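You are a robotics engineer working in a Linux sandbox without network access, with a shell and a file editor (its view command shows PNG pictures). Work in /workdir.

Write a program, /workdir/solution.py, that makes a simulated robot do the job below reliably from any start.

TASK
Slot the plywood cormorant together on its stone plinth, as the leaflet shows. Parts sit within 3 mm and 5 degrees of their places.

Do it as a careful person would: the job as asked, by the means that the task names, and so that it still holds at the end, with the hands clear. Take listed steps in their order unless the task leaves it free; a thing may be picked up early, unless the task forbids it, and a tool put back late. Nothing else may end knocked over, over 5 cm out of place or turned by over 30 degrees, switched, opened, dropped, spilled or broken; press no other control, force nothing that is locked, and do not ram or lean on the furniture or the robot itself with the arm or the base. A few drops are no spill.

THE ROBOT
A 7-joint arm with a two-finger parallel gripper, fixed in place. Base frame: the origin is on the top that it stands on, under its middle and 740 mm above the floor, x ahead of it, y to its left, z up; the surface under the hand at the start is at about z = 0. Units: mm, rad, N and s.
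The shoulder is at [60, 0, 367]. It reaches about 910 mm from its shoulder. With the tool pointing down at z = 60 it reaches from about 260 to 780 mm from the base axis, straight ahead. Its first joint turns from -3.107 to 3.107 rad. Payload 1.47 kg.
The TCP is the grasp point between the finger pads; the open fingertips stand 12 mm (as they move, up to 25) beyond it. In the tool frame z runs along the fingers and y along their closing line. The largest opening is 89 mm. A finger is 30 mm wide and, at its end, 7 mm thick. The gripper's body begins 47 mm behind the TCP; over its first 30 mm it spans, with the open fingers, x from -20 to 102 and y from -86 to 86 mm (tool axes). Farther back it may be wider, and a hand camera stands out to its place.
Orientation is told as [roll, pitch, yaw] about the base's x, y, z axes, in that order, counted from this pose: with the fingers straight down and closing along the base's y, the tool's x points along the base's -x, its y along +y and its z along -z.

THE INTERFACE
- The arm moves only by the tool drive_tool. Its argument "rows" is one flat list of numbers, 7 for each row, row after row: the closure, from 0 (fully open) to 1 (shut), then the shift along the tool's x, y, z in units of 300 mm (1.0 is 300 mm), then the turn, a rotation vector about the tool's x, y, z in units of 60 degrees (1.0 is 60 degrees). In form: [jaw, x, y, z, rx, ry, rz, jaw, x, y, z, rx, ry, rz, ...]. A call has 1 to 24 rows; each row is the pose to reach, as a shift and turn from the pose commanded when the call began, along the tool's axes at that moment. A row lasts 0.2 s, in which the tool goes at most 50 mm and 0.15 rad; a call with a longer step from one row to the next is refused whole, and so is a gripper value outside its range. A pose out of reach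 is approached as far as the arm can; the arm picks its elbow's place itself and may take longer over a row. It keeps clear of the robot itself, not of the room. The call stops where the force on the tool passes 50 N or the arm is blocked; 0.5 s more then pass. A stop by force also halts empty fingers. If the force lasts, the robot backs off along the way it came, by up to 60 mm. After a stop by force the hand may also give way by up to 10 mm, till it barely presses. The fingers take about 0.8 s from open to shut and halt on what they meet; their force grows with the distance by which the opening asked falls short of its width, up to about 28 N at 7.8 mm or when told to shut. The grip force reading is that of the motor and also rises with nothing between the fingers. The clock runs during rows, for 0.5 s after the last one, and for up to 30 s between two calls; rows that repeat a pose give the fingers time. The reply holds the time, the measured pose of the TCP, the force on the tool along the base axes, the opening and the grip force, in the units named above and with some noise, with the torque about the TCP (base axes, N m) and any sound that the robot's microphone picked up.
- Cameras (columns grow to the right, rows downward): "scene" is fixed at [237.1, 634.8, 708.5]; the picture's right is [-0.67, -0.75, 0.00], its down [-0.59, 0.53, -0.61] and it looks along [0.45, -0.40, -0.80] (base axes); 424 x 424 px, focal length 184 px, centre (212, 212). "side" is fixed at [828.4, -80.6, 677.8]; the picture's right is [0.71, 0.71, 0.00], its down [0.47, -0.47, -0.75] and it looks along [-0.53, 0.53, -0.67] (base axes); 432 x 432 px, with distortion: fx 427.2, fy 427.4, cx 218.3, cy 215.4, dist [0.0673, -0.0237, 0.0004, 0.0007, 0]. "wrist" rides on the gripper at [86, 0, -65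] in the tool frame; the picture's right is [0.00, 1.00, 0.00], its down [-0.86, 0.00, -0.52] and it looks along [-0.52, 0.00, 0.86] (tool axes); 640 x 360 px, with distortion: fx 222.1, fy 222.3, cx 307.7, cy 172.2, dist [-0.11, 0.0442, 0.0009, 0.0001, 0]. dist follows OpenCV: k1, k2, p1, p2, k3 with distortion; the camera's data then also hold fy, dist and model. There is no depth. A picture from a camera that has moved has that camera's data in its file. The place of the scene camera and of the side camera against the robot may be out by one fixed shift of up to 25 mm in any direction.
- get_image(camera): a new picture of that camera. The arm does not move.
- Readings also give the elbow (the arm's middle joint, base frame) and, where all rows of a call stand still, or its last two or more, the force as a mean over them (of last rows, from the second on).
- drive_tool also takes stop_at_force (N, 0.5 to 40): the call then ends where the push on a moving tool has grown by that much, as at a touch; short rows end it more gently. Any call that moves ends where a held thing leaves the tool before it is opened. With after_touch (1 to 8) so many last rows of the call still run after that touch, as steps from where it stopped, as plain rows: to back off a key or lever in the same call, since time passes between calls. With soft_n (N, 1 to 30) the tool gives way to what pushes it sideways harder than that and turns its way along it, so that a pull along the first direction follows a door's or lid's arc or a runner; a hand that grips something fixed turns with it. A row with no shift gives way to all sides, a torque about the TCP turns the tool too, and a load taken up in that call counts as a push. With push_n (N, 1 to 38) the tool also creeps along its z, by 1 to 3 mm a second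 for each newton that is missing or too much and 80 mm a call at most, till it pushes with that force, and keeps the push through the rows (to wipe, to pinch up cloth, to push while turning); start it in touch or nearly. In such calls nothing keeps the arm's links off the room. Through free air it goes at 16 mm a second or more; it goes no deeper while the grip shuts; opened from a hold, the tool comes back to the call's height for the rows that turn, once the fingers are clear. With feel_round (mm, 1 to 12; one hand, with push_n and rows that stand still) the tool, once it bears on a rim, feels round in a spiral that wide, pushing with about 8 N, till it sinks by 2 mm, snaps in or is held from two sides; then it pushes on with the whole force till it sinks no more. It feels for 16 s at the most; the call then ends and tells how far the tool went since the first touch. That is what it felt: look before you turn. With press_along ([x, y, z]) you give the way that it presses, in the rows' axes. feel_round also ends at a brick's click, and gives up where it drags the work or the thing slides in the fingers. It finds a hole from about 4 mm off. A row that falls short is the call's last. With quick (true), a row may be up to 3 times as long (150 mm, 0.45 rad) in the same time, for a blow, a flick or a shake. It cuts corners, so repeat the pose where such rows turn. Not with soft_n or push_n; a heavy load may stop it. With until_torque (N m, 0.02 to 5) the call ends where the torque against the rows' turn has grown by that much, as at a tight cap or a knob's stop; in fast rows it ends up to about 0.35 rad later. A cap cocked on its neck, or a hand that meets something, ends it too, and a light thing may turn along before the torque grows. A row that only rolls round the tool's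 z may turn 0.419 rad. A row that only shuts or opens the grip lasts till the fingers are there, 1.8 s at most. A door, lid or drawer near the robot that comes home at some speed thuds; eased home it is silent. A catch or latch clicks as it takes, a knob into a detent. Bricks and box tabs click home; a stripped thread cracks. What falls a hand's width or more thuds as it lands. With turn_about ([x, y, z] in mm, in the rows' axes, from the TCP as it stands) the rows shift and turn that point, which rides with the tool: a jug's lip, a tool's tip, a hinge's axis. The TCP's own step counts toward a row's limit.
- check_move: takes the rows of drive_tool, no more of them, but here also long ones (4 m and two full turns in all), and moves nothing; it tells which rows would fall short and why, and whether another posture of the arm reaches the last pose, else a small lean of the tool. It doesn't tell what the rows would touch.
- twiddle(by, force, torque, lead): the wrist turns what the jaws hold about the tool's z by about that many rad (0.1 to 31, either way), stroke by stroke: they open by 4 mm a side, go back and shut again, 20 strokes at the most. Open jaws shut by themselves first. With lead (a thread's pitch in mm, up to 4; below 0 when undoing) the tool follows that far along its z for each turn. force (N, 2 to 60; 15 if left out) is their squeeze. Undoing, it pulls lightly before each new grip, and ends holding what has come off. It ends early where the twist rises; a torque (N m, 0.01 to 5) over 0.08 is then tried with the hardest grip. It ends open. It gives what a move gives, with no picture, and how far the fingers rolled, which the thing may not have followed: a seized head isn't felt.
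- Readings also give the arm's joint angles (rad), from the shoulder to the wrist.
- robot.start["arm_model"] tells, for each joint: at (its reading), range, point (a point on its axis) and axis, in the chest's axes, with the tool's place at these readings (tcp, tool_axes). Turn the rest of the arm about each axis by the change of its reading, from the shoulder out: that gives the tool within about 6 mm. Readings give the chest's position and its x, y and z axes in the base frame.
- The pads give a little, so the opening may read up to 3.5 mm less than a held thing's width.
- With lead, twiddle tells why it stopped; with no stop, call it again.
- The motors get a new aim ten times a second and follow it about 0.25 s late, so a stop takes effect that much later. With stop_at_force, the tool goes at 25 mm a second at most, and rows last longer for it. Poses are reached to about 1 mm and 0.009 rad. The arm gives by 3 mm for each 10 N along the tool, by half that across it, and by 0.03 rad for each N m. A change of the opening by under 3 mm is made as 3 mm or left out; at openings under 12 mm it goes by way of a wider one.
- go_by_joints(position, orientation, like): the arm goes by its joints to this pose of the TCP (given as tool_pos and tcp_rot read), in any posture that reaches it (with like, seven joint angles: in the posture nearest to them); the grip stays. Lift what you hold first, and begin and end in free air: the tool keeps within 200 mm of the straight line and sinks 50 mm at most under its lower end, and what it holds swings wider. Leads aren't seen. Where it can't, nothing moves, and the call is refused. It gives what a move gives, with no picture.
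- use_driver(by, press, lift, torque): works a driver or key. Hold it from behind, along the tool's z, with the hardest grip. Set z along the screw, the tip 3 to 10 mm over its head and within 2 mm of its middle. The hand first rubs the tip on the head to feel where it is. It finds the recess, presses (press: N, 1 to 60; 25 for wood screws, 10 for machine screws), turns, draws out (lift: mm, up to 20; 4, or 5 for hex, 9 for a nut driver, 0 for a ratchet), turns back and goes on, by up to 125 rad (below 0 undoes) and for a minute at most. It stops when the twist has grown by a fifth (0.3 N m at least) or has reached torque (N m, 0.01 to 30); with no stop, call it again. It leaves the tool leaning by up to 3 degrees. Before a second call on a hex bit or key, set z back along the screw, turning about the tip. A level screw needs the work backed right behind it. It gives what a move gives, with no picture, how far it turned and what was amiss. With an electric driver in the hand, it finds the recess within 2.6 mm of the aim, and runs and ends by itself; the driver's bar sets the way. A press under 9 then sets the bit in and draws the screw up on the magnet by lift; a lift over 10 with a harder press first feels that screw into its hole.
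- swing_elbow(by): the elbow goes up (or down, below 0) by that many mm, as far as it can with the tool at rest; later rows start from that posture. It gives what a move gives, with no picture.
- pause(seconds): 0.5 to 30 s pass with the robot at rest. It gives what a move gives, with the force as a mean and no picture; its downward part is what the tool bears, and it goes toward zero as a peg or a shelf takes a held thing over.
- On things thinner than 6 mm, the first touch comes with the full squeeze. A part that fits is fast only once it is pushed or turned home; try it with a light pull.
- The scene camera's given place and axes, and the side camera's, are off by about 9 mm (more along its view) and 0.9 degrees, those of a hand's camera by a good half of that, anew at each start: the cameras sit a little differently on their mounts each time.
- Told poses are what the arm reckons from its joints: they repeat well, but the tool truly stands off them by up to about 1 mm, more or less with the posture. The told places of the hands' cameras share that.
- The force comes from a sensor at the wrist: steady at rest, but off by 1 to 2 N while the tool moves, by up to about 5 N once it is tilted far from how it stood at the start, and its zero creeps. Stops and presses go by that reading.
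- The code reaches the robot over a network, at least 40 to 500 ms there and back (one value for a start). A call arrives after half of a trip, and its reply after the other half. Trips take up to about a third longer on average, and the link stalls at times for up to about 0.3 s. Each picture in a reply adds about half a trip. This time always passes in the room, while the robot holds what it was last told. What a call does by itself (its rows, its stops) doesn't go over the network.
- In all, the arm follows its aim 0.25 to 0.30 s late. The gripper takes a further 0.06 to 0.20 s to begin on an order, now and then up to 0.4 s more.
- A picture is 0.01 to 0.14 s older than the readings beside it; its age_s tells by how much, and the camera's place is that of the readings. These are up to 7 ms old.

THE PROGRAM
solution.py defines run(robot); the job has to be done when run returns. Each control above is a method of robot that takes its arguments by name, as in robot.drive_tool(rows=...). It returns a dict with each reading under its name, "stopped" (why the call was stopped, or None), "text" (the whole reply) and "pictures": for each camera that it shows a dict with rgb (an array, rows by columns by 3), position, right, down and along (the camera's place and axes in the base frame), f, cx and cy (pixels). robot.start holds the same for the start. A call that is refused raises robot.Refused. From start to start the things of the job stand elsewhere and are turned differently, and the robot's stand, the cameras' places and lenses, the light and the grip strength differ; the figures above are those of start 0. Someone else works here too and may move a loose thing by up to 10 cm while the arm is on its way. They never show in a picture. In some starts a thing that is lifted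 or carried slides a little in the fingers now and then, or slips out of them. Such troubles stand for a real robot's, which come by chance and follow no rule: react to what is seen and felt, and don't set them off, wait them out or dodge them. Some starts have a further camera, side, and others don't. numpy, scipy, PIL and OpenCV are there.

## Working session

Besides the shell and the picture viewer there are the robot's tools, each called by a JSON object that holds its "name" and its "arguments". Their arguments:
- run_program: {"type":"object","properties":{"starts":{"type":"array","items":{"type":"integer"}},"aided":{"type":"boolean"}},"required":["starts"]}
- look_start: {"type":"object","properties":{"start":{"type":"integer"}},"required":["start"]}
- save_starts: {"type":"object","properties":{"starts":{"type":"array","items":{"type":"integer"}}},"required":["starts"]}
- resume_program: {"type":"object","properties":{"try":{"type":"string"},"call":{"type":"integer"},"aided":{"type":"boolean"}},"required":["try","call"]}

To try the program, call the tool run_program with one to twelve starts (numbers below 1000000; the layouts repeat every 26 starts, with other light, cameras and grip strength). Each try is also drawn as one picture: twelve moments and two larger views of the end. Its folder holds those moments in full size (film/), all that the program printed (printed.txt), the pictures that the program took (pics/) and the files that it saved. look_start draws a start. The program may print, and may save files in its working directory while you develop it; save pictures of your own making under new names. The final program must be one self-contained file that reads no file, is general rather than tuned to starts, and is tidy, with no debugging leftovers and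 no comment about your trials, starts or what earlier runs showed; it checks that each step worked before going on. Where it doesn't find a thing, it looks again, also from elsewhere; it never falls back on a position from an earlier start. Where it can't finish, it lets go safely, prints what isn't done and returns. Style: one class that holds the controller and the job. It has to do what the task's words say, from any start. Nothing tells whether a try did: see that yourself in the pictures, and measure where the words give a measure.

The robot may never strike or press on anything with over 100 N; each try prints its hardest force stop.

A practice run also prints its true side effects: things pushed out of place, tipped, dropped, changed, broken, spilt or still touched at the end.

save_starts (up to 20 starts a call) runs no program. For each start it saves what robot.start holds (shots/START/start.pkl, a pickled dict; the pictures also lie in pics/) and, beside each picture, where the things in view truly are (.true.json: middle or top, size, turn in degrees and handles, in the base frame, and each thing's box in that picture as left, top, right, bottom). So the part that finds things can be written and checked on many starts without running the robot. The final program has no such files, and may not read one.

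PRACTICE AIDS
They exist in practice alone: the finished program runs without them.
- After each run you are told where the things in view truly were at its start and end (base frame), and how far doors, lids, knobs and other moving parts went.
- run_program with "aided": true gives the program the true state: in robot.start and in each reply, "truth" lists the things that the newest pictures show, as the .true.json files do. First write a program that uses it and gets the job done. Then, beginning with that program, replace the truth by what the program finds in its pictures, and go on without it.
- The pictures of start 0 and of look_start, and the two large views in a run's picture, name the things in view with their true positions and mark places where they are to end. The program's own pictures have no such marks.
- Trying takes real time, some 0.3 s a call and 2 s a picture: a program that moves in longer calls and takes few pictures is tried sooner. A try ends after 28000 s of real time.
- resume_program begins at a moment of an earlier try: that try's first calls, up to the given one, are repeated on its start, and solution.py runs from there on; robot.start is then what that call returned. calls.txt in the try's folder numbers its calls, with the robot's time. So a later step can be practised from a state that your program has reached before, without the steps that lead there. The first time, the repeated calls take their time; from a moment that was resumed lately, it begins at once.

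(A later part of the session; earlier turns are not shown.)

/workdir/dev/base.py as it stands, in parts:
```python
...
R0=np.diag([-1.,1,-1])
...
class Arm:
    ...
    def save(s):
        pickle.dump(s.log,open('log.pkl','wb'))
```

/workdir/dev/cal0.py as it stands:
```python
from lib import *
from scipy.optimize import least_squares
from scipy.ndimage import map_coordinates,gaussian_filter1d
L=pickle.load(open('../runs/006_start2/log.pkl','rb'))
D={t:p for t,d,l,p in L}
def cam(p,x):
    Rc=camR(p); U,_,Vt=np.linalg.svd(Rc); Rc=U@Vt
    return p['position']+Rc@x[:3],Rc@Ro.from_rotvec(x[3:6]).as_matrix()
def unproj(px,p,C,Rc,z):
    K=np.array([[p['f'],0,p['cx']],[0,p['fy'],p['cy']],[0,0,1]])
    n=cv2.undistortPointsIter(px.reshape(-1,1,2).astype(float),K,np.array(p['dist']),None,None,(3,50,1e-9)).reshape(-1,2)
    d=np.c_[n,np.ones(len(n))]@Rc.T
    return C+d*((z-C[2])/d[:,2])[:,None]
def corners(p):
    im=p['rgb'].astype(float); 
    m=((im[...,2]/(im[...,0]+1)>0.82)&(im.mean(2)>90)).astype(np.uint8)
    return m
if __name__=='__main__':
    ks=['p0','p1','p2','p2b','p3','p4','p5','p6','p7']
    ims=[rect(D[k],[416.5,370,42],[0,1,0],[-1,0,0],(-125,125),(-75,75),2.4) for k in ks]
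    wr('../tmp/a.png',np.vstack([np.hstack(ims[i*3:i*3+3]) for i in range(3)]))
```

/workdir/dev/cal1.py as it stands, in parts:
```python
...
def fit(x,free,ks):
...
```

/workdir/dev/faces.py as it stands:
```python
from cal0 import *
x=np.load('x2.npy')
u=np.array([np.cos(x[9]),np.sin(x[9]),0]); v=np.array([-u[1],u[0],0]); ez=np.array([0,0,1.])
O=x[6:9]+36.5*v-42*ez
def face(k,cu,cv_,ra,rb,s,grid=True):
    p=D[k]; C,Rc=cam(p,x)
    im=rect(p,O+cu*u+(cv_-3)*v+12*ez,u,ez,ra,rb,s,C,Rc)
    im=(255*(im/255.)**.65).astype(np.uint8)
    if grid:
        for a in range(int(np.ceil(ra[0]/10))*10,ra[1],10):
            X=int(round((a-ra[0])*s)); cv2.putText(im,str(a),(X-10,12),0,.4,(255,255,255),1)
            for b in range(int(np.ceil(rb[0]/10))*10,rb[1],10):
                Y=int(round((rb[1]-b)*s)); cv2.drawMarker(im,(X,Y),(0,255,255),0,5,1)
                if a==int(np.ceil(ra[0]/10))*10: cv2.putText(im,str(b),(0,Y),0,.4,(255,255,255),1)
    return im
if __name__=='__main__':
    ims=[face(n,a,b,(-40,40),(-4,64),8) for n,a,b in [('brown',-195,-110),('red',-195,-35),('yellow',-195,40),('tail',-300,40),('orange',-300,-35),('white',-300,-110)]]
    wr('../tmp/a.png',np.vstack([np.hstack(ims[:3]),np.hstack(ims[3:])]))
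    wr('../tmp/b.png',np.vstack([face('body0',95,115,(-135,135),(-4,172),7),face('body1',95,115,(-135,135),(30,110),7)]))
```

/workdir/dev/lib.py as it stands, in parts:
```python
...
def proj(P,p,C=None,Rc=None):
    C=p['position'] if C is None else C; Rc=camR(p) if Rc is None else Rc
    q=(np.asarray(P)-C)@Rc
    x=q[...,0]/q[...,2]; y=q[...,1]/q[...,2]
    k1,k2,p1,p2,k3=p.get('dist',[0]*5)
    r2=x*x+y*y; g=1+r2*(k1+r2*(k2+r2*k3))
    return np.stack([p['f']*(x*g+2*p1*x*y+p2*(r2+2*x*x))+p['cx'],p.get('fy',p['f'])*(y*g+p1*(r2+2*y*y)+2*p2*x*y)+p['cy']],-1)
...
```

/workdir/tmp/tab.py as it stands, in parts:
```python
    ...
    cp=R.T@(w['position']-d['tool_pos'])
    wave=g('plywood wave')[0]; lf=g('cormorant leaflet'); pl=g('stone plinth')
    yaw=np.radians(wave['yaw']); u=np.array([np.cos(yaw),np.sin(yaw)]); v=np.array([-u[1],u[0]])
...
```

```bash
cd /workdir; cat runs/007_start2/printed.txt | cut -c1-600
```

```text
move t 1.8 err [ 0.2 -0.6  0. ] [ 0.002 -0.002  0.   ] F [-0.1, -0.4, 0.2] J [1.037, -0.07, -0.094, 1.967, -0.007, 1.243, -2.197] []
move t 5.3 err [-0.3  0.   0.3] [-0.007  0.002 -0.001] F [0.3, -0.2, 0.1] J [0.965, 0.199, -0.143, 2.028, 0.031, 0.923, -0.764] []
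move t 8.8 err [-0.3  0.2 -0.1] [ 0.007 -0.002 -0.   ] F [0.0, -0.2, 0.4] J [1.122, 0.199, -0.311, 2.04, 0.082, 0.908, 0.768] []
move t 11.2 err [ -3.691 -10.2     5.899] [ 0.    -0.005  0.006] F [-0.1, -0.1, -0.1] J [0.983, 1.403, -0.14, 0.422, 0.25, 1.405, 0.897] []
move t 13.9 err [-1.1  0.1  0.4] [-0.002  0.002 -0.009] F [0.2, 0.1, 0.5] J [1.031, 0.279, -0.211, 2.082, 0.082, 0.789, 0.778] []
hold 15.0 [398.8, 370.1, 200.1] [0.002, -0.003, 3.133] [0.0, 0.1, 0.1] 88.8 0.1 None
hold 16.0 [398.8, 370.2, 200.2] [0.002, -0.003, 3.133] [0.4, 0.0, 0.1] 88.8 0.0 None
hold 17.1 [398.8, 370.2, 200.2] [0.002, -0.003, 3.133] [0.2, 0.1, 0.1] 88.8 0.1 None
x+.3 18.3 [399.9, 369.3, 200.0] [0.002, -0.003, 3.133] [0.1, 0.0, 0.3] 88.8 0.1 None
x+.3 19.4 [399.8, 369.4, 200.0] [0.002, -0.003, 3.133] [0.2, 0.1, 0.4] 88.8 0.1 None
x+.3 20.4 [400.5, 370.3, 200.2] [0.002, -0.003, 3.133] [0.2, -0.2, 0.6] 88.8 0.0 None
x+.3 21.5 [400.5, 370.3, 200.2] [0.002, -0.003, 3.133] [-0.2, 0.0, 0.5] 88.8 0.1 None
x+.3 22.6 [401.1, 369.5, 200.1] [0.002, -0.003, 3.133] [-0.1, -0.1, 0.3] 88.8 0.0 None
y-.3 23.7 [401.0, 369.5, 200.2] [0.002, -0.003, 3.133] [-0.1, 0.1, 0.3] 88.8 0.1 None
y-.3 24.8 [400.3, 370.1, 199.8] [0.002, -0.003, 3.133] [0.0, -0.1, 0.1] 88.8 0.1 None
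y-.3 25.8 [400.9, 371.0, 200.1] [0.002, -0.003, 3.133] [0.1, 0.2, 0.0] 88.8 0.1 None
z10 26.9 [400.8, 370.6, 190.3] [0.003, -0.003, 3.133] [0.2, -0.2, 0.5] 88.8 0.0 None
z10 28.0 [400.6, 370.5, 179.7] [0.003, -0.003, 3.133] [0.2, -0.3, 0.3] 88.8 0.1 None
z10 29.0 [400.7, 370.4, 169.9] [0.002, -0.003, 3.133] [0.2, -0.1, 0.4] 88.8 0.1 None
z-10 30.1 [400.9, 370.7, 180.1] [0.002, -0.002, 3.133] [0.2, 0.0, 0.1] 88.8 0.0 None
z-10 31.2 [401.3, 371.1, 190.0] [0.002, -0.002, 3.133] [0.3, -0.2, 0.0] 88.8 0.0 None
z-10 32.3 [400.9, 370.7, 200.0] [0.002, -0.003, 3.133] [0.1, -0.4, 0.5] 88.8 0.1 None
rz 33.4 [400.9, 370.8, 200.0] [0.002, -0.003, 3.133] [-0.1, -0.4, 0.3] 88.8 0.1 None
rz 34.4 [400.9, 370.8, 200.0] [0.002, -0.003, 3.133] [-0.2, -0.3, 0.4] 88.8 0.0 None
jaw0.00 35.3 [400.9, 370.8, 200.0] [0.002, -0.003, 3.133] [0.0, -0.3, 0.4] 88.8 0.0 None
jaw0.25 36.8 [400.9, 370.8, 199.9] [0.002, -0.003, 3.133] [-0.1, -0.4, 0.4] 66.8 0.0 None
jaw0.50 38.5 [400.9, 370.8, 199.9] [0.002, -0.003, 3.133] [0.0, -0.3, 0.3] 44.7 0.0 None
jaw0.75 39.9 [400.9, 370.8, 199.8] [0.002, -0.003, 3.133] [0.1, -0.4, 0.3] 22.1 0.0 None
jaw0.85 41.2 [400.9, 370.8, 199.8] [0.002, -0.003, 3.133] [0.0, -0.3, 0.3] 12.8 0.1 None
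jaw1.00 42.4 [400.9, 370.8, 199.8] [0.002, -0.003, 3.133] [0.2, -0.4, 0.5] 0.0 17.6 None
move t 44.5 err [ 0.  -0.3 -0.7] [ 0.     0.002 -0.006] F [-0.3, 0.0, 0.1] J [1.068, 0.663, -0.164, 1.874, 0.176, 0.62, 0.801] []
touch 47.0 [400.9, 439.7, 67.2] [-0.002, 0.0, 3.136] [0.7, 0.3, 0.7] 0.0 17.2 stopped in row 9: the force on the tool changed by as much as was asked; the commanded pose now lies on the row's line, as far along as the tool got
t: 47.0
tool_pos: [400.9, 439.7, 67.2]
tcp_rot: [-0.002, 0.0, 3.136]
ft_force: [0.7, 0.3, 0.7]
wrist_torque: [-0.03, 0.09, 0.0]
width: 0.0
finger_force: 17.2
joint angles: [1.059, 0.703, -0.154, 1.866, 0.182, 0.586, 0.794]
elbow: [179.2, 195.9, 556.9]
joints allow a turn about the tool's z of: [2.793, -4.538]
chest position: [0.2, -0.0, 367.1]
chest axes: [[1.0, 0.0, 0.0], [0.0, 1.0, 0.0], [0.0, 0.0, 1.0]]
stopped in row 9: the force on the tool changed by as much as was asked; the commanded pose now lies on the row's line, as far along as the tool got
hold 48.1 [400.8, 439.6, 67.2] [-0.002, 0.0, 3.136] [0.3, 0.1, 0.6] 0.0 16.3 None
up1 49.1 [400.6, 439.7, 68.2] [-0.002, 0.0, 3.136] [0.3, -0.3, 0.5] 0.0 18.5 None
up1 50.2 [400.7, 439.3, 69.2] [-0.002, 0.0, 3.136] [0.4, 0.1, 0.2] 0.0 18.2 None
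up1 51.3 [400.9, 439.4, 69.9] [-0.002, 0.0, 3.136] [0.0, -0.2, 0.2] 0.0 17.7 None
up1 52.4 [400.0, 440.1, 70.8] [-0.002, 0.0, 3.136] [0.2, -0.3, 0.2] 0.0 17.7 None
touch 55.1 [400.2, 440.1, 66.9] [0.0, 0.0, 3.136] [0.2, -0.4, 0.7] 0.0 15.7 stopped in row 10: the force on the tool changed by as much as was asked; the commanded pose now lies on the row's line, as far along as the tool got
t: 55.1
tool_pos: [400.2, 440.1, 66.9]
tcp_rot: [0.0, 0.0, 3.136]
ft_force: [0.2, -0.4, 0.7]
wrist_torque: [0.04, 0.04, 0.0]
width: 0.0
finger_force: 15.7
joint angles: [1.059, 0.703, -0.154, 1.864, 0.182, 0.586, 0.796]
elbow: [178.9, 196.0, 556.8]
joints allow a turn about the tool's z of: [2.793, -4.538]
chest position: [0.2, -0.0, 367.1]
chest axes: [[1.0, 0.0, 0.0], [0.0, 1.0, 0.0], [0.0, 0.0, 1.0]]
stopped in row 10: the force on the tool changed by as much as was asked; the commanded pose now lies on the row's line, as far along as the tool got
dn.7 56.3 [400.3, 440.2, 66.9] [-0.002, 0.0, 3.135] [-0.2, -0.8, 2.9] 0.0 15.4 None
dn.7 57.6 [400.3, 440.2, 66.9] [-0.002, 0.0, 3.135] [-0.2, -0.7, 3.2] 0.0 16.3 None
dn.7 58.9 [400.3, 440.2, 66.9] [0.0, 0.0, 3.135] [-1.2, -1.9, 5.3] 0.0 15.9 None
dn.7 60.2 [400.3, 440.3, 66.8] [0.0, 0.0, 3.135] [-2.0, -2.9, 7.5] 0.0 15.8 None
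up 61.2 [400.5, 439.7, 94.8] [-0.002, 0.0, 3.136] [0.0, -0.2, 0.7] 0.0 18.0 None
{'stopped': None, 'text': 'would fall short: row 2 (row 2: the arm is stretched; short by 367.0 mm and 0.0 rad; no clear posture reaches the last pose from here)', 'would fall short': 'row 2 (row 2: the arm is stretched; short by 367.0 mm and 0.0 rad; no clear posture reaches the last pose from here)', 'pictures': {}}
```

```bash
cd /workdir/dev; python3 -c "
import cal1
from cal1 import *
x=np.load('x2.npy'); x[8]=42
x=fit(x,[0,1,2,3,4,5,6,7,9,12],ks); np.save('x2.npy',x)
import faces
L=pickle.load(open('../runs/007_start2/log.pkl','rb'))
D.update({t:p for t,d,l,p in L})
c=faces.face('wave',240,-110,(-85,85),(-4,46),8)
ims=[(255*(D[k]['rgb']/255.)**.5).astype(np.uint8)[130:,:] for k in ['j0.25','j1.00']]
s=[cv2.resize(D[k]['rgb'][20:250,100:330],None,fx=2.5,fy=2.5,interpolation=cv2.INTER_CUBIC) for k in ['sj0.25','sj1.00']]
pad=lambda a:np.pad(a,((0,0),(0,1360-a.shape[1]),(0,0)))
wr('../tmp/a.png',np.vstack([c,pad(np.hstack(ims)),pad(np.hstack(s))]))
"
```

```text
[ -0.07   -0.88    3.825  -0.001  -0.007   0.003 417.104 371.132  42.      1.572 200.    103.     -0.26    1.   ] [(80, 0.2), (66, 0.17), (93, 0.22), (109, 0.21), (80, 0.36), (62, 0.15), (66, 0.19), (100, 0.14), (113, 0.17)]
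```

View /workdir/tmp/a.png

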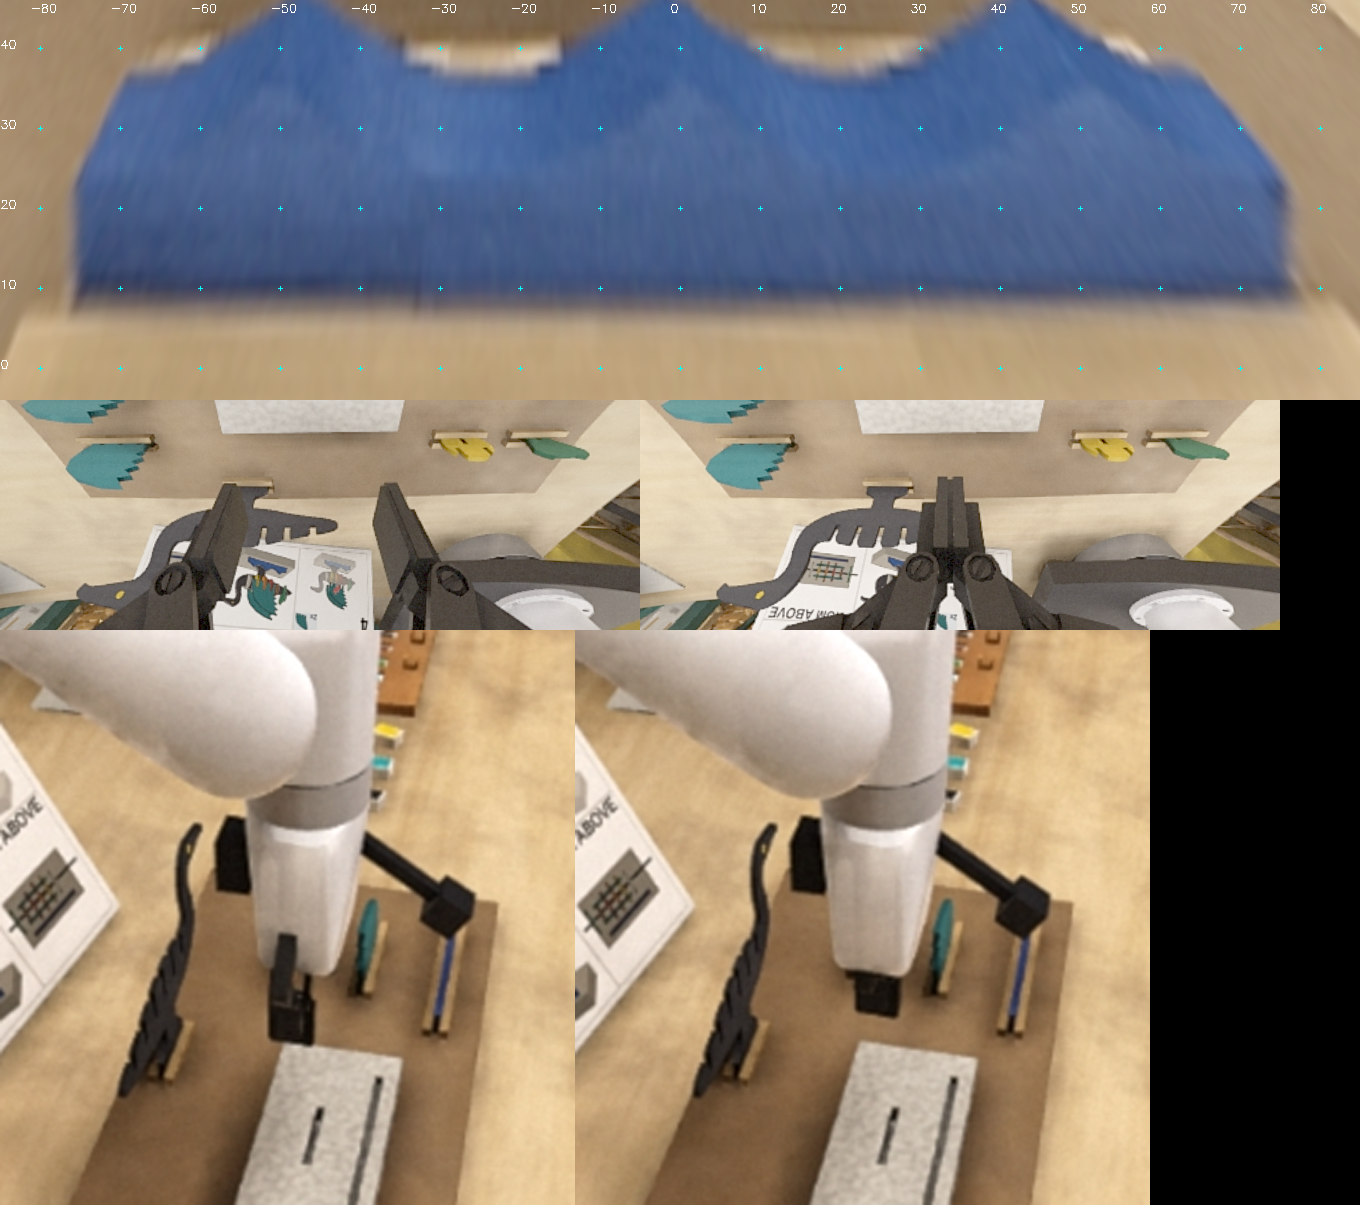

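```bash
cd /workdir/dev; cat > shapes.py <<'E'
import numpy as np
def slot(x, mouth, root, half=3.25):
    return [(x - half, mouth), (x - half, root), (x + half, root), (x + half, mouth)]
BODY=[(-30,0),(30,0),(30,26),(14,35),(14,52),(32,53.3),(45,55.5),(58,60),(70,66.5),(79,74),(85,83),(87,92),(86.5,104),(83,117),(79,129),(77.5,139),(81,145.5),(92,147.5),(110,146),(124,143),(130,143),(131.5,148),(127,153),(113,159),(96,165),(84,166.3),(74,164),(65,156),(60,145),(59,133),(61,120),(63,109),(62,102.5),(57,99.5),
(48.3,98.5),(48.3,79),(41.7,79),(41.7,100.5),(32,102.3),(22.3,103.5),(22.3,79),(15.7,79),(15.7,104),(5,104.5),(-4.7,104.5),(-4.7,79),(-11.3,79),(-11.3,104.3),(-22,103.5),(-31.7,102.3),(-31.7,79),(-38.3,79),(-38.3,101),(-48,99),(-58.7,96),(-58.7,79),(-65.3,79),(-65.3,94.5),(-76,92.3),(-87.7,90),(-87.7,79),(-94.3,79),(-94.3,89),(-106,86.5),(-116,83),(-121.3,77.5),(-119,73),(-108,69.5),(-85,66),(-60,61),(-38,55),(-14,52),(-14,35),(-30,26)]
E
python3 -c "
from faces import *
from shapes import *
def ov(k,ra,rb,s):
    im=face(k,90,115,ra,rb,s).copy()
    P=np.array(BODY,float); q=np.c_[(P[:,0]-ra[0])*s,(rb[1]-P[:,1])*s]
    cv2.polylines(im,[(q*16).astype(np.int32)],True,(255,0,0),1,cv2.LINE_AA,4); return im
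wr('../tmp/b.png',np.vstack([ov('body3',(-130,140),(70,172),6),ov('body0',(-130,140),(10,115),6)]))
ims=[]
boxes=[(-20,20,-50,50,-77,-47),(-38,38,-50,50,-150,-77),(-62,-35,-22,22,-135,-90),(70,116,-16,16,-100,-55),(-15,15,44,52,-35,12),(-15,15,-52,-44,-35,12),(-12,12,44,86,-70,-35),(-12,12,-86,-44,-70,-35)]
for s,c in [(0,'side'),(11,'side'),(19,'scene'),(10,'scene'),(9,'side'),(14,'side'),(8,'scene'),(17,'side')]:
    d=pickle.load(open(f'../shots/{s}/start.pkl','rb')); p=d['pictures'][c]
    R=Ro.from_euler('xyz',d['tcp_rot']).as_matrix()@R0; T=np.array(d['tool_pos'])
    m=proj(T+R@[20,0,-60],p); w=np.linalg.norm(proj(T+R@[20,0,-60]+125*p['right'],p)-m); k=200/w
    M=np.array([[k,0,200-k*m[0]],[0,k,200-k*m[1]]]); im=cv2.warpAffine(p['rgb'],M,(400,400),flags=cv2.INTER_CUBIC)
    for b in boxes:
        c8=np.array([[b[i],b[2+j],b[4+l]] for i in(0,1) for j in(0,1) for l in(0,1)]); q=(proj(c8@R.T+T,p)*k+M[:,2]).astype(int)
        for i in range(8):
            for j in (1,2,4):
                if i&j==0: cv2.line(im,tuple(map(int,q[i])),tuple(map(int,q[i|j])),(0,255,0),1)
    ims.append(im)
wr('../tmp/a.png',np.vstack([np.hstack(ims[:4]),np.hstack(ims[4:])]))
"
```

```text
(no output)
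```

View /workdir/tmp/b.png

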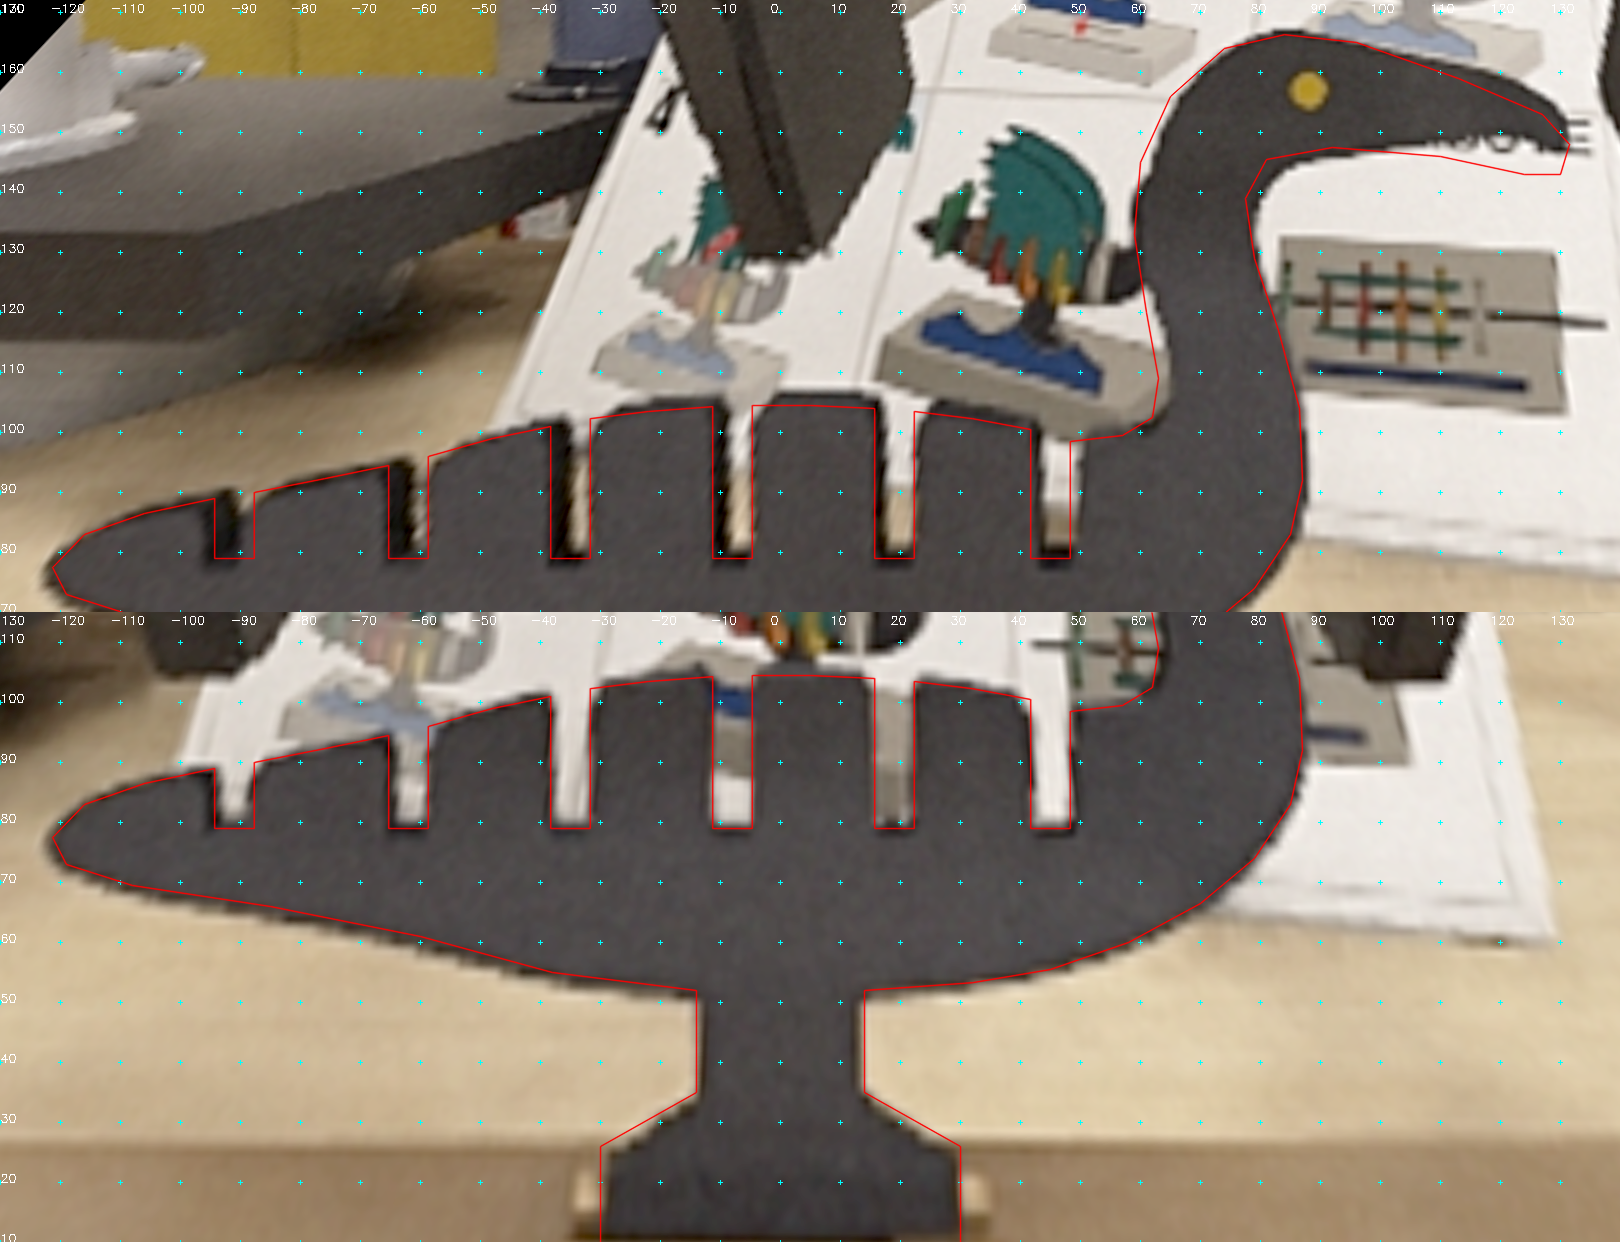

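View /workdir/tmp/a.png

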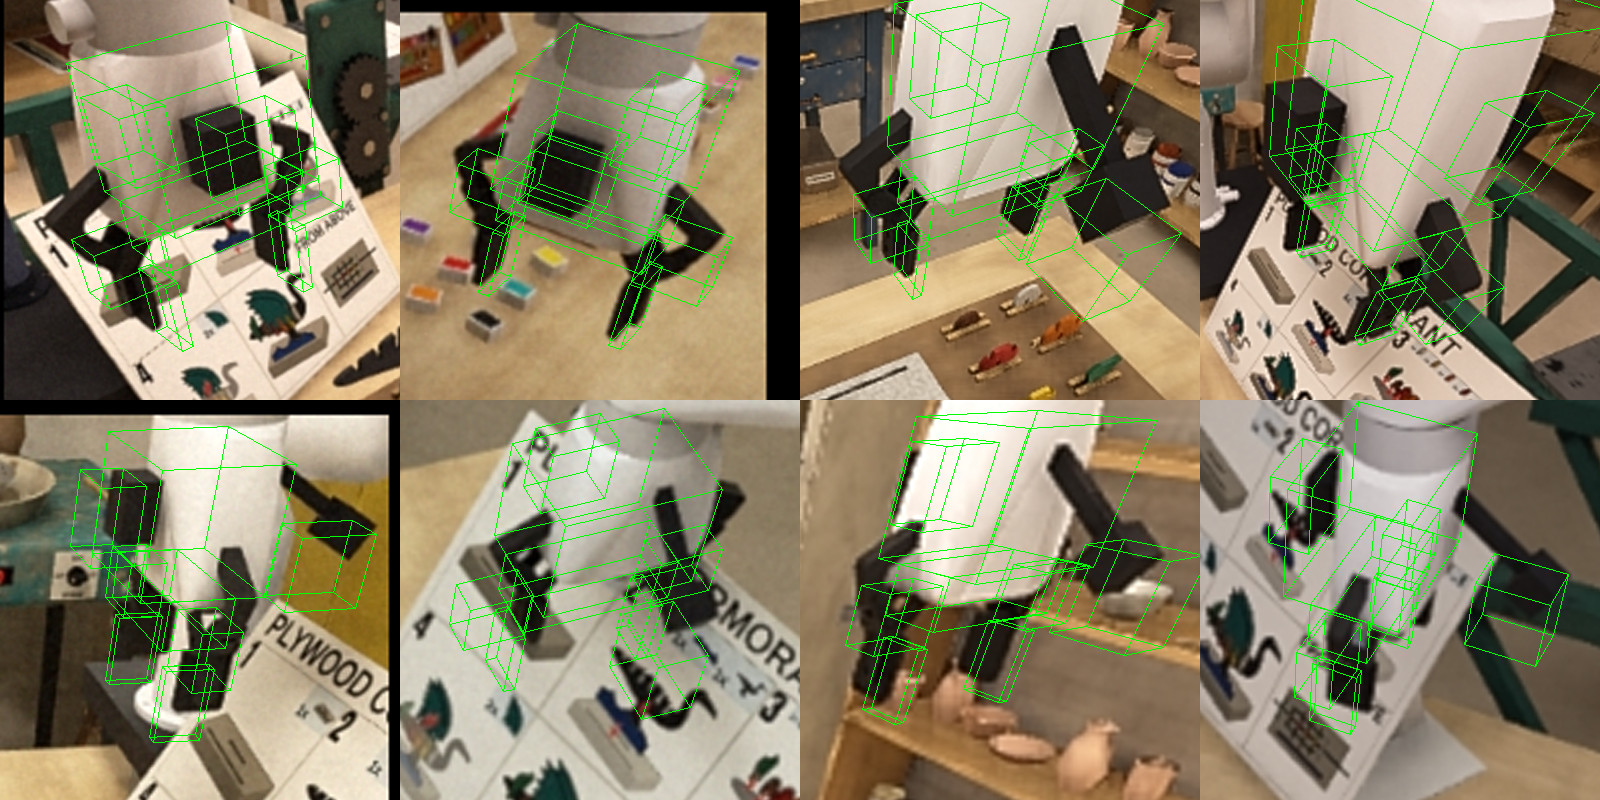

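```bash
cd /workdir; cat > dev/v1.py <<'E'
import numpy as np, cv2, pickle, itertools
from scipy.spatial.transform import Rotation
np.set_printoptions(precision=2,suppress=True,linewidth=200)
UP = np.array([0.0, 0.0, 1.0])
DOWN = np.diag([-1.0, 1.0, -1.0])
def turn(axis, deg): return Rotation.from_euler(axis, deg, degrees=True).as_matrix()
def frame(R=np.eye(3), p=(0, 0, 0)):
    T = np.eye(4); T[:3, :3] = R; T[:3, 3] = p; return T
def shifted(T, d): return frame(T[:3, :3], T[:3, 3] + d)
def carry(T, P): return np.asarray(P, float) @ T[:3, :3].T + T[:3, 3]
inv = np.linalg.inv
def wrap(a): return (a + np.pi) % (2 * np.pi) - np.pi
def cut(x, mouth_a, mouth_b, root): return [(x + 3.25, mouth_a), (x + 3.25, root), (x - 3.25, root), (x - 3.25, mouth_b)]
def rib(w, h, notched):
    arc = lambda a, b, n: [(w / 2 * np.cos(t), h / 2 * (1 + np.sin(t))) for t in np.linspace(a, b, n)]
    a0 = -np.arccos(6.5 / w)
    if notched:
        a1, a2 = np.arccos(42.5 / w), np.arccos(29.5 / w)
        half = arc(a0, a1, 14) + [(21.25, h / 2 + 8), (14.75, h / 2 + 8)] + arc(a2, np.pi / 2, 4)
    else: half = arc(a0, np.pi / 2, 19)
    half = [(3.25, h / 2)] + half
    return half + [(-x, z) for x, z in half[-2::-1]]
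def mirrored(half): return half + [(-x, z) for x, z in half[-2::-1]]
BODY=[(-30,0),(30,0),(30,25),(14,34),(14,51),(32,52.8),(45,55.2),(58,59.7),(70,66.2),(79,74),(85,83),(87,92),(86.5,104),(83.5,117),(79.5,129),(78.5,138),(82,144.5),(92,146.5),(110,148.5),(124,148.5),(130,147),(131.5,150),(127,155),(113,160),(96,165),(84,166.3),(74,163.5),(66,156),(60.5,145),(59,133),(62,121),(64,110),(63,102.5),(57,99)]+cut(45.7,98.5,100.5,78)+cut(19,103.5,104,78)+cut(-8,104.5,104.3,78)+cut(-35,102.3,101,78)+cut(-62,96,94.5,78)+cut(-91,90,89,78)+[(-106,86.5),(-116,83),(-122,77.5),(-119,72.5),(-108,69),(-85,65.3),(-60,60.3),(-38,54.5),(-14,51),(-14,34),(-30,25)]
WING=[(-30,0)]+cut(-17,0,0,14)[::-1]+cut(10,0,0,14)[::-1]+cut(37,0,0,14)[::-1]+[(50,0),(52,21),(46,46),(33,65),(10,79),(-24,90),(-52,92),(-39,81),(-52,76),(-37,66),(-48,60),(-33,51),(-43,43),(-29,36),(-34,28),(-30,22)]
crest=lambda c:[(c+25,24),(c+16,25),(c+8,29),(c,36),(c-8,29),(c-16,25)]
WAVE=[(-75,0),(75,0)]+crest(50)+crest(0)+crest(-50)+[(-75,24)]
TAIL=mirrored([(3.25,17),(3.25,0),(13,0),(16,17),(27,38.5),(22,48),(15.5,52),(9,47.5),(0,49)])
SHAPE=dict(wave=WAVE,body=BODY,white=rib(46,43,0),yellow=rib(60,52,1),orange=rib(66,56,1),red=rib(60,50,1),brown=rib(42,37,0),tail=TAIL,wing1=WING,wing2=WING)
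SHAPE={k:np.array(v,float) for k,v in SHAPE.items()}
SLOT=dict(white=45.7,yellow=19,orange=-8,red=-35,brown=-62,tail=-91)
def solid(outline, step=3.0):
    lo=outline.min(0); m=np.zeros((np.ptp(outline,axis=0)+2).astype(int)[::-1],np.uint8)
    cv2.fillPoly(m,[np.round(outline-lo).astype(np.int32)],1)
    z,x=np.nonzero(m[::3,::3]); P=np.vstack([np.c_[x,z]*3+lo,outline])
    return np.vstack([np.c_[P[:,0],np.full(len(P),y),P[:,1]] for y in (-3,3)])
SOLID={k:solid(v) for k,v in SHAPE.items()}
def tip(w): return 12+np.sqrt(55**2-(w/2-9)**2)-42.04
def hand_boxes(w):
    t=tip(w); h=w/2
    return np.array([(-20,20,0,45,-77,-47),(-38,38,0,55,-260,-77),(-62,-35,0,22,-140,-88),(68,118,0,22,-105,-55),(35,90,0,10,-150,-85),
        (-15,15,h,h+7,t-22,t),(-15,15,h,h+12,t-48,t-22),(-16,16,h,h+20,t-70,t-42),(-12,12,h,h+42,t-100,t-52)],float)
class Job:
    def __init__(s,robot):
        s.robot=robot; s.now=robot.start; s.aim=s.tool(); s.jaw=0.; s.log=[]
    def tool(s): return frame(Rotation.from_euler('xyz',s.now['tcp_rot']).as_matrix()@DOWN,s.now['tool_pos'])
    def send(s,poses,**kw):
        rows=[]
        for T in poses:
            D=inv(s.aim)@T
            rows+=[s.jaw,*(D[:3,3]/300),*(Rotation.from_matrix(D[:3,:3]).as_rotvec()/(np.pi/3))]
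        s.now=s.robot.drive_tool(rows=[float(x) for x in rows],**kw)
        if s.now['stopped']: s.aim=s.tool(); return False
        s.aim=poses[-1]; return True
    def blend(s,A,B,f):
        r=Rotation.from_matrix(B[:3,:3]@A[:3,:3].T).as_rotvec()
        return frame(Rotation.from_rotvec(r*f).as_matrix()@A[:3,:3],A[:3,3]+f*(B[:3,3]-A[:3,3]))
    def split(s,T):
        M=T[:3,:3]@DOWN; yaw=np.arctan2(M[1,0]-M[0,1],M[0,0]+M[1,1])
        return yaw,Rotation.from_matrix(turn('z',-np.degrees(yaw))@M).as_rotvec()
    def wrist(s,T):
        p=T[:3,3]-247*T[:3,2]-[60,0,367]; n=p-(p@T[:3,2])*T[:3,2]
        return p-76*n/np.linalg.norm(n)
    def roll(s,T):
        p=T[:3,3]-247*T[:3,2]-[60,0,367]; n=T[:3,:3].T@p
        return np.arctan2(n[1],-n[0])-np.pi
    def path(s,A,B,step=45,choose=False):
        ya,ta=s.split(A); yb,tb=s.split(B); dy=wrap(yb-ya)
        if choose:
            guess=s.now['joint angles'][6]+wrap(s.roll(B)-s.roll(A)+dy)-dy
            dy-=2*np.pi*np.round((wrap(s.roll(B))-guess)/(2*np.pi))
        n=int(max(1,np.ceil(np.linalg.norm(B[:3,3]-A[:3,3])/step),np.ceil(np.hypot(dy,np.linalg.norm(tb-ta))/.13)))
        return [frame(turn('z',np.degrees(ya+f*dy))@Rotation.from_rotvec(ta+f*(tb-ta)).as_matrix()@DOWN,A[:3,3]+f*(B[:3,3]-A[:3,3])) for f in np.arange(1,n+1)/n]
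    def follow(s,poses,**kw):
        poses=poses+[poses[-1]]
        while poses:
            n=len(poses) if len(poses)<=23 else 22
            if not s.send(poses[:n],**kw): print('STOP',s.now['stopped']); return False
            poses=poses[n:]
        if np.linalg.norm(s.now['ft_force'])<2.5: s.aim=s.blend(s.aim,s.tool(),.3)
        return True
    def move(s,T,step=45,**kw): return s.follow(s.path(s.aim,T,step),**kw)
    def travel(s,T,z):
        z=max(z,T[2,3]); A=shifted(s.aim,UP*max(0,z-s.aim[2,3])); B=shifted(T,UP*(z-T[2,3]))
        ok=s.follow(s.path(s.aim,A)+s.path(A,B,choose=True)+s.path(B,T))
        e=np.linalg.norm(s.tool()[:3,3]-T[:3,3])
        if e>3: print('SHORT',e,s.now['joint angles']); s.aim=s.tool()
        return ok
    def settle(s,T):
        for _ in range(3):
            s.move(T)
            if np.linalg.norm((s.tool()-T)[:2,3])<.45: break
    def grip(s,w):
        s.jaw=float(np.clip(1-w/89,0,1)); s.send([s.aim])
    def shot(s,tag,cam='wrist'):
        d=s.robot.get_image(camera=cam); s.log.append((tag,d.get('truth'),{k:v for k,v in s.now.items() if k not in('pictures','truth')},dict(d['pictures'][cam]))); return d
    def clearance(s,T,w,P):
        q=carry(inv(T),P); q=q[np.linalg.norm(q-[20,0,-80],axis=1)<190]; q[:,1]=abs(q[:,1]); b=hand_boxes(w)
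        c=np.array([[x,y*g,z] for k in b for x in k[:2] for y in k[2:4] for z in k[4:] for g in (1,-1)])
        d=np.maximum(b[None,:,0::2]-q[:,None],q[:,None]-b[None,:,1::2])
        d=np.linalg.norm(np.maximum(d,0),axis=2)+np.minimum(d.max(2),0)
        return min(d.min(initial=50),carry(T,c)[:,2].min()-s.floor)
    def grasps(s,n):
        if n in SLOT:
            o=SHAPE[n]; i=o[:,0].argmax(); w=2*o[i,0]; h=o[i,1]
            for side,lean,roll in itertools.product((90,-90),(0,8,15,22),(0,) if n=='tail' else (0,-7,7,-14,14)):
                R=turn('y',roll)@turn('z',side)@turn('y',-lean)@DOWN
                deep=min(10,(h-12-(w/2+10)*abs(np.sin(np.radians(roll))))/np.cos(np.radians(lean))-1)
                if deep>4: yield frame(R,np.array([0,0,h])+R[:,2]*(deep-tip(w))),w,w+12,.05*abs(lean-15)+.15*abs(roll)+.3*(10-deep)
        else:
            x,z,deep=dict(wave=(0,28,6),body=(5,92,12),wing=(-8,68,12))[n[:4]]
            for side,lean in itertools.product((0,180),(0,-8,8,-16,16,-24,24)):
                R=turn('y',lean)@turn('z',side)@DOWN
                yield frame(R,np.array([x,0,z])+R[:,2]*(deep-tip(6)-12*abs(np.sin(np.radians(lean)))*(n=='wave'))),6,18,.1*abs(lean)+4*(side>0)
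    def goal(s,n):
        if n=='wave': return s.plinth@frame(p=(0,-35.5,-12))
        if n=='body': return s.plinth@frame(p=(0,6.5,-22))
        B=s.place['body']
        if n in SLOT: return B@frame(turn('z',-90),(SLOT[n],0,78-SHAPE[n][0,1]))
        return B@frame(p=(-18,18 if n=='wing1' else -18,72))
    def plan(s,n):
        P=np.vstack([carry(T,SOLID[k]) for k,T in s.place.items() if k!=n]+[carry(s.plinth,np.mgrid[-100:101:5,-51:52:5.1,0:1].reshape(3,-1).T)])
        best=None
        for G,w,wo,cost in s.grasps(n):
            for flip in ((0,180) if n in SLOT else (0,)):
                F=frame(turn('z',flip)); A=s.place[n]@G; B=s.goal(n)@F@G
                reach=max(np.linalg.norm(s.wrist(shifted(T,UP*h))) for T in (A,B) for h in (0,60)); j7=max(abs(wrap(s.roll(T))) for T in (A,B))
                if reach>642 or j7>2.95: continue
                c=cost+.05*max(0,reach-610)+4*max(0,j7-2.6)+.5*abs(wrap(s.roll(A))-wrap(s.roll(B)))
                if best and c>best[0]: continue
                gap=min(s.clearance(shifted(T,UP*h),wo,P) for T in (A,B) for h in (0,15,30,50,80))
                c+=2*max(0,8-gap)
                if not best or c<best[0]: best=(c,G,F,w,wo,gap,reach,j7)
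        print('plan',n,'cost %.1f gap %.1f reach %.0f j7 %.2f'%(best[0],*best[5:]),best[1][:3,2],best[1][:3,0])
        return best[1:5]
    def state(s,tag,n=None):
        print('  ',tag,'t',s.now['t'],s.now['tool_pos'],'F',s.now['ft_force'],'M',s.now['wrist_torque'],'w',s.now['width'],s.now['finger_force'],'J7',s.now['joint angles'][6],(s.now['stopped'] or '')[:40], s.now.get('sound',''))
    def inhand(s,tag,n,G):
        d=s.shot(n+'_'+tag); o=SHAPE[n]; m=(o.min(0)+o.max(0))/2; T=s.tool()@inv(G); c=carry(T,[m[0],0,m[1]])
        ts=[t for t in d['truth'] if 'size' in t and t['name'].split()[-1] in('section','rib','fan','wing','wave')]
        t=min(ts,key=lambda t:np.linalg.norm(t['centre']-c)+3*abs(t['size'][0]-np.ptp(o[:,0])))
        print('  ',n,tag,'off',T[:3,:3].T@(t['centre']-c),'yaw',round((t['yaw']-np.degrees(np.arctan2(T[1,0],T[0,0]))+90)%180-90,1),'tilt',t['tilt'],t['size'],'w',s.now['width'])
        return np.linalg.norm(t['centre']-c)
    def look(s,tag,tgt,dist,R):
        al=R@np.array([-.39,0,.92]); s.travel(frame(R,tgt-dist*al-R@[86,0,-65]),s.high); s.shot(tag)
    def run(s):
        tr=s.robot.start['truth']; wv=[t for t in tr if t['name']=='plywood wave'][0]
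        R=turn('z',wv['yaw']); B=frame(R,np.array([*wv['centre'][:2],12])-R@[240,-110,0]); s.floor=12; s.high=300
        if abs(wv['yaw']-135)<1: B[:2,3]=np.array([502.05,-35.36])
        s.plinth=B@frame(p=(0,-36.5,30))
        s.place={k:B@frame(p=(x,y,0)) for k,(x,y) in dict(wave=(240,-110),body=(90,115),white=(-300,-110),yellow=(-195,40),orange=(-300,-35),red=(-195,-35),brown=(-195,-110),tail=(-300,40),wing1=(242,40),wing2=(232,-35)).items()}
        s.travel(shifted(s.aim,UP*max(0,340-s.aim[2,3])),340)
        for yaw in sorted((0,90,180,270),key=lambda y:wrap(s.roll(frame(R@turn('z',y)@DOWN,s.plinth[:3,3]+UP*200)))):
            Rt=R@turn('z',yaw)@DOWN
            if abs(wrap(s.roll(frame(Rt,s.plinth[:3,3]+UP*200))))<2.85: s.look('cal%d'%yaw,s.plinth[:3,3],260,Rt); s.high=230
        for n in SHAPE:
            G,F,w,wo=s.plan(n); A=s.place[n]@G
            s.jaw=1-min(89,wo+20)/89
            s.travel(shifted(A,UP*75),230); s.shot(n+'_above'); s.grip(wo)
            s.settle(shifted(A,UP*35)); s.move(A,8,stop_at_force=8); s.state('down')
            s.grip(0); s.send([s.aim]*2); s.state('grip'); G=inv(s.place[n])@s.tool(); s.inhand('grip',n,G)
            s.move(shifted(A,UP*40),10); s.state('lift'); s.inhand('lift',n,G)
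            goal=s.goal(n)@F; D=goal@G; up=dict(wave=20,body=30,tail=36).get(n,58 if n in SLOT else 42)
            s.travel(shifted(D,UP*up),max(D[2,3]+up,200+G[2,3]+(10 if n!='body' else -60))); s.settle(shifted(D,UP*up)); s.state('hover')
            e=s.inhand('hover',n,G); s.shot(n+'_side','side')
            if e>15: print('LOST'); s.shot(n+'_scene','scene'); break
            for k in range(4):
                end=shifted(s.aim,UP*(D[2,3]-5-s.aim[2,3]))
                s.send(s.path(s.aim,end,3)[:24],stop_at_force=6+2*k); s.state('insert %.1f'%(s.tool()[2,3]-D[2,3]))
                if s.tool()[2,3]-D[2,3]<1.5: break
            s.inhand('seat',n,G)
            s.grip(wo); s.state('open'); s.inhand('open',n,G); s.place[n]=goal
            s.move(shifted(s.aim,UP*70),15); s.state('out'); s.shot(n+'_after')
        s.travel(frame(R@DOWN,s.plinth[:3,3]+UP*260),260); s.shot('end'); s.shot('end_side','side')
def run(robot):
    j=Job(robot)
    try: j.run()
    finally: pickle.dump(j.log,open('log.pkl','wb'))
E
cp dev/v1.py solution.py
```

```text
(no output)
```

{"name": "run_program", "arguments": {"starts": [0], "aided": true}}

```text
start 0: the program ran to its end; ended at 216 s after 152 calls; force stops 0; side effects: bird rib red is still touched; picture: runs/008_start0/film.png
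truly, at the start (base frame, mm): cormorant body section middle [265.0, 465.0, 95.0], turned 90.0 degrees; plywood rib middle [490.0, 175.0, 31.0], turned 90.0 degrees; plywood rib middle [415.0, 175.0, 37.0], turned 90.0 degrees; plywood rib middle [415.0, 70.0, 40.0], turned 90.0 degrees; plywood rib middle [340.0, 175.0, 38.0], turned 90.0 degrees; plywood rib middle [490.0, 70.0, 33.0], turned 90.0 degrees; tail fan middle [340.0, 70.0, 38.0], turned 90.0 degrees; plywood wing middle [415.0, 602.0, 58.0], turned 90.0 degrees; plywood wing middle [340.0, 612.0, 58.0], turned 90.0 degrees; plywood wave middle [490.0, 610.0, 30.0], turned 90.0 degrees; stone plinth middle [416.0, 370.0, 27.0], turned 90.0 degrees; sculpture board middle [380.0, 370.0, 12.0], turned 90.0 degrees
truly, at the end (base frame, mm): cormorant body section middle [410.0, 375.0, 107.0], turned 90.0 degrees; plywood rib middle [490.0, 175.0, 31.0], turned 90.0 degrees; plywood rib middle [416.0, 366.0, 263.0], turned 0.0 degrees; plywood rib middle [410.0, 362.0, 104.0], turned 0.0 degrees; plywood rib middle [410.0, 389.0, 126.0], turned 0.0 degrees; plywood rib middle [410.0, 416.0, 104.0], turned 0.0 degrees; tail fan middle [340.0, 70.0, 38.0], turned 90.0 degrees; plywood wing middle [415.0, 602.0, 58.0], turned 90.0 degrees; plywood wing middle [340.0, 612.0, 58.0], turned 90.0 degrees; plywood wave middle [452.0, 370.0, 50.0], turned 90.0 degrees; stone plinth middle [417.0, 370.0, 27.0], turned 90.0 degrees; sculpture board middle [380.0, 370.0, 12.0], turned 90.0 degrees; cormorant leaflet middle [57.0, 368.0, 133.0], turned 108.0 degrees
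t 1.0 gap 11.9 reach 385 j7 2.25 [ 0.    0.26 -0.97] [-0.   -0.97 -0.26]
   down t 158.5 [416.9, 69.7, 48.5] F [-0.7, -0.1, 0.0] M [0.01, -0.09, 0.01] w 78.1 0.0 J7 -0.349  
   grip t 161.5 [416.8, 69.8, 48.6] F [-0.3, -0.3, -0.1] M [0.04, -0.03, 0.01] w 65.5 27.8 J7 -0.351  
   orange grip off [ 0.   -0.   -0.07] yaw 0.0 tilt 0 [66.0, 6.0, 56.0] w 65.5
   lift t 163.6 [416.8, 69.8, 88.4] F [-0.3, -0.1, 0.0] M [0.0, -0.05, 0.01] w 65.5 27.7 J7 -0.279  
   orange lift off [-0.02  0.03  0.14] yaw 0.0 tilt 0 [66.0, 6.0, 56.0] w 65.5
   hover t 172.0 [409.4, 360.6, 164.6] F [0.4, -0.4, -0.2] M [0.04, 0.07, 0.03] w 65.5 28.0 J7 1.686  
   orange hover off [ 0.39  0.6  -0.07] yaw 0.2 tilt 0 [66.0, 6.0, 56.0] w 65.5
   insert 6.1 t 177.4 [410.7, 359.7, 112.7] F [0.1, -0.4, -0.1] M [0.03, 0.02, 0.02] w 65.5 28.0 J7 1.522 stopped in row 20: the force on the tool 
   insert 6.1 t 178.7 [410.8, 359.8, 112.7] F [0.3, -0.3, 0.1] M [0.03, 0.05, 0.03] w 65.5 28.0 J7 1.522 stopped in row 3: the force on the tool  
   insert 5.2 t 180.1 [411.0, 359.9, 111.8] F [2.0, -0.9, -1.2] M [0.04, -0.12, 0.01] w 65.5 27.8 J7 1.525 stopped in row 4: the force on the tool  
   insert 1.9 t 181.7 [411.7, 360.8, 108.5] F [0.0, -1.9, 11.0] M [0.03, -0.04, 0.02] w 65.5 27.8 J7 1.501  
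   orange seat off [0.06 0.37 4.01] yaw 0.2 tilt 3 [66.0, 6.0, 56.0] w 65.5
   open t 183.6 [411.5, 360.7, 108.5] F [0.2, -0.3, -0.3] M [0.04, 0.04, 0.02] w 78.1 0.1 J7 1.501  
   orange open off [-1.74  0.46  4.03] yaw 0.2 tilt 0 [66.0, 6.0, 56.0] w 78.1
   out t 185.8 [409.8, 359.2, 172.2] F [0.1, -0.1, -0.4] M [0.02, 0.02, 0.01] w 78.1 0.1 J7 1.71  
plan red cost 1.7 gap 7.8 reach 418 j7 2.11 [ 0.    0.37 -0.93] [-0.   -0.93 -0.37]
   down t 198.8 [418.7, 175.5, 45.2] F [-0.7, 0.0, -0.2] M [-0.01, -0.09, 0.01] w 72.0 0.0 J7 -0.101  
   grip t 201.7 [418.7, 175.1, 45.4] F [-0.4, -0.1, 0.1] M [0.14, -0.06, 0.14] w 70.6 27.3 J7 -0.099  
   red grip off [-0.   -0.   -0.07] yaw 0.0 tilt 0 [60.0, 6.0, 50.0] w 70.6
STOP stopped in row 3: the held thing left the tool; the commanded pose is now the measured one
   lift t 203.6 [423.4, 174.5, 73.9] F [0.6, -2.2, 4.5] M [0.05, -0.03, -0.02] w 29.5 15.9 J7 -0.073 stopped in row 3: the held thing left th 
   red lift off [  0.53   5.92 -28.52] yaw -0.0 tilt 4 [60.0, 6.0, 50.0] w 29.5
   hover t 212.2 [410.3, 332.5, 165.2] F [0.4, -1.2, 5.8] M [0.11, 0.17, 0.06] w 29.5 26.5 J7 1.424  
   red hover off [  0.83   5.47 -27.96] yaw -0.0 tilt 7 [60.0, 6.0, 50.0] w 29.5
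LOST
```

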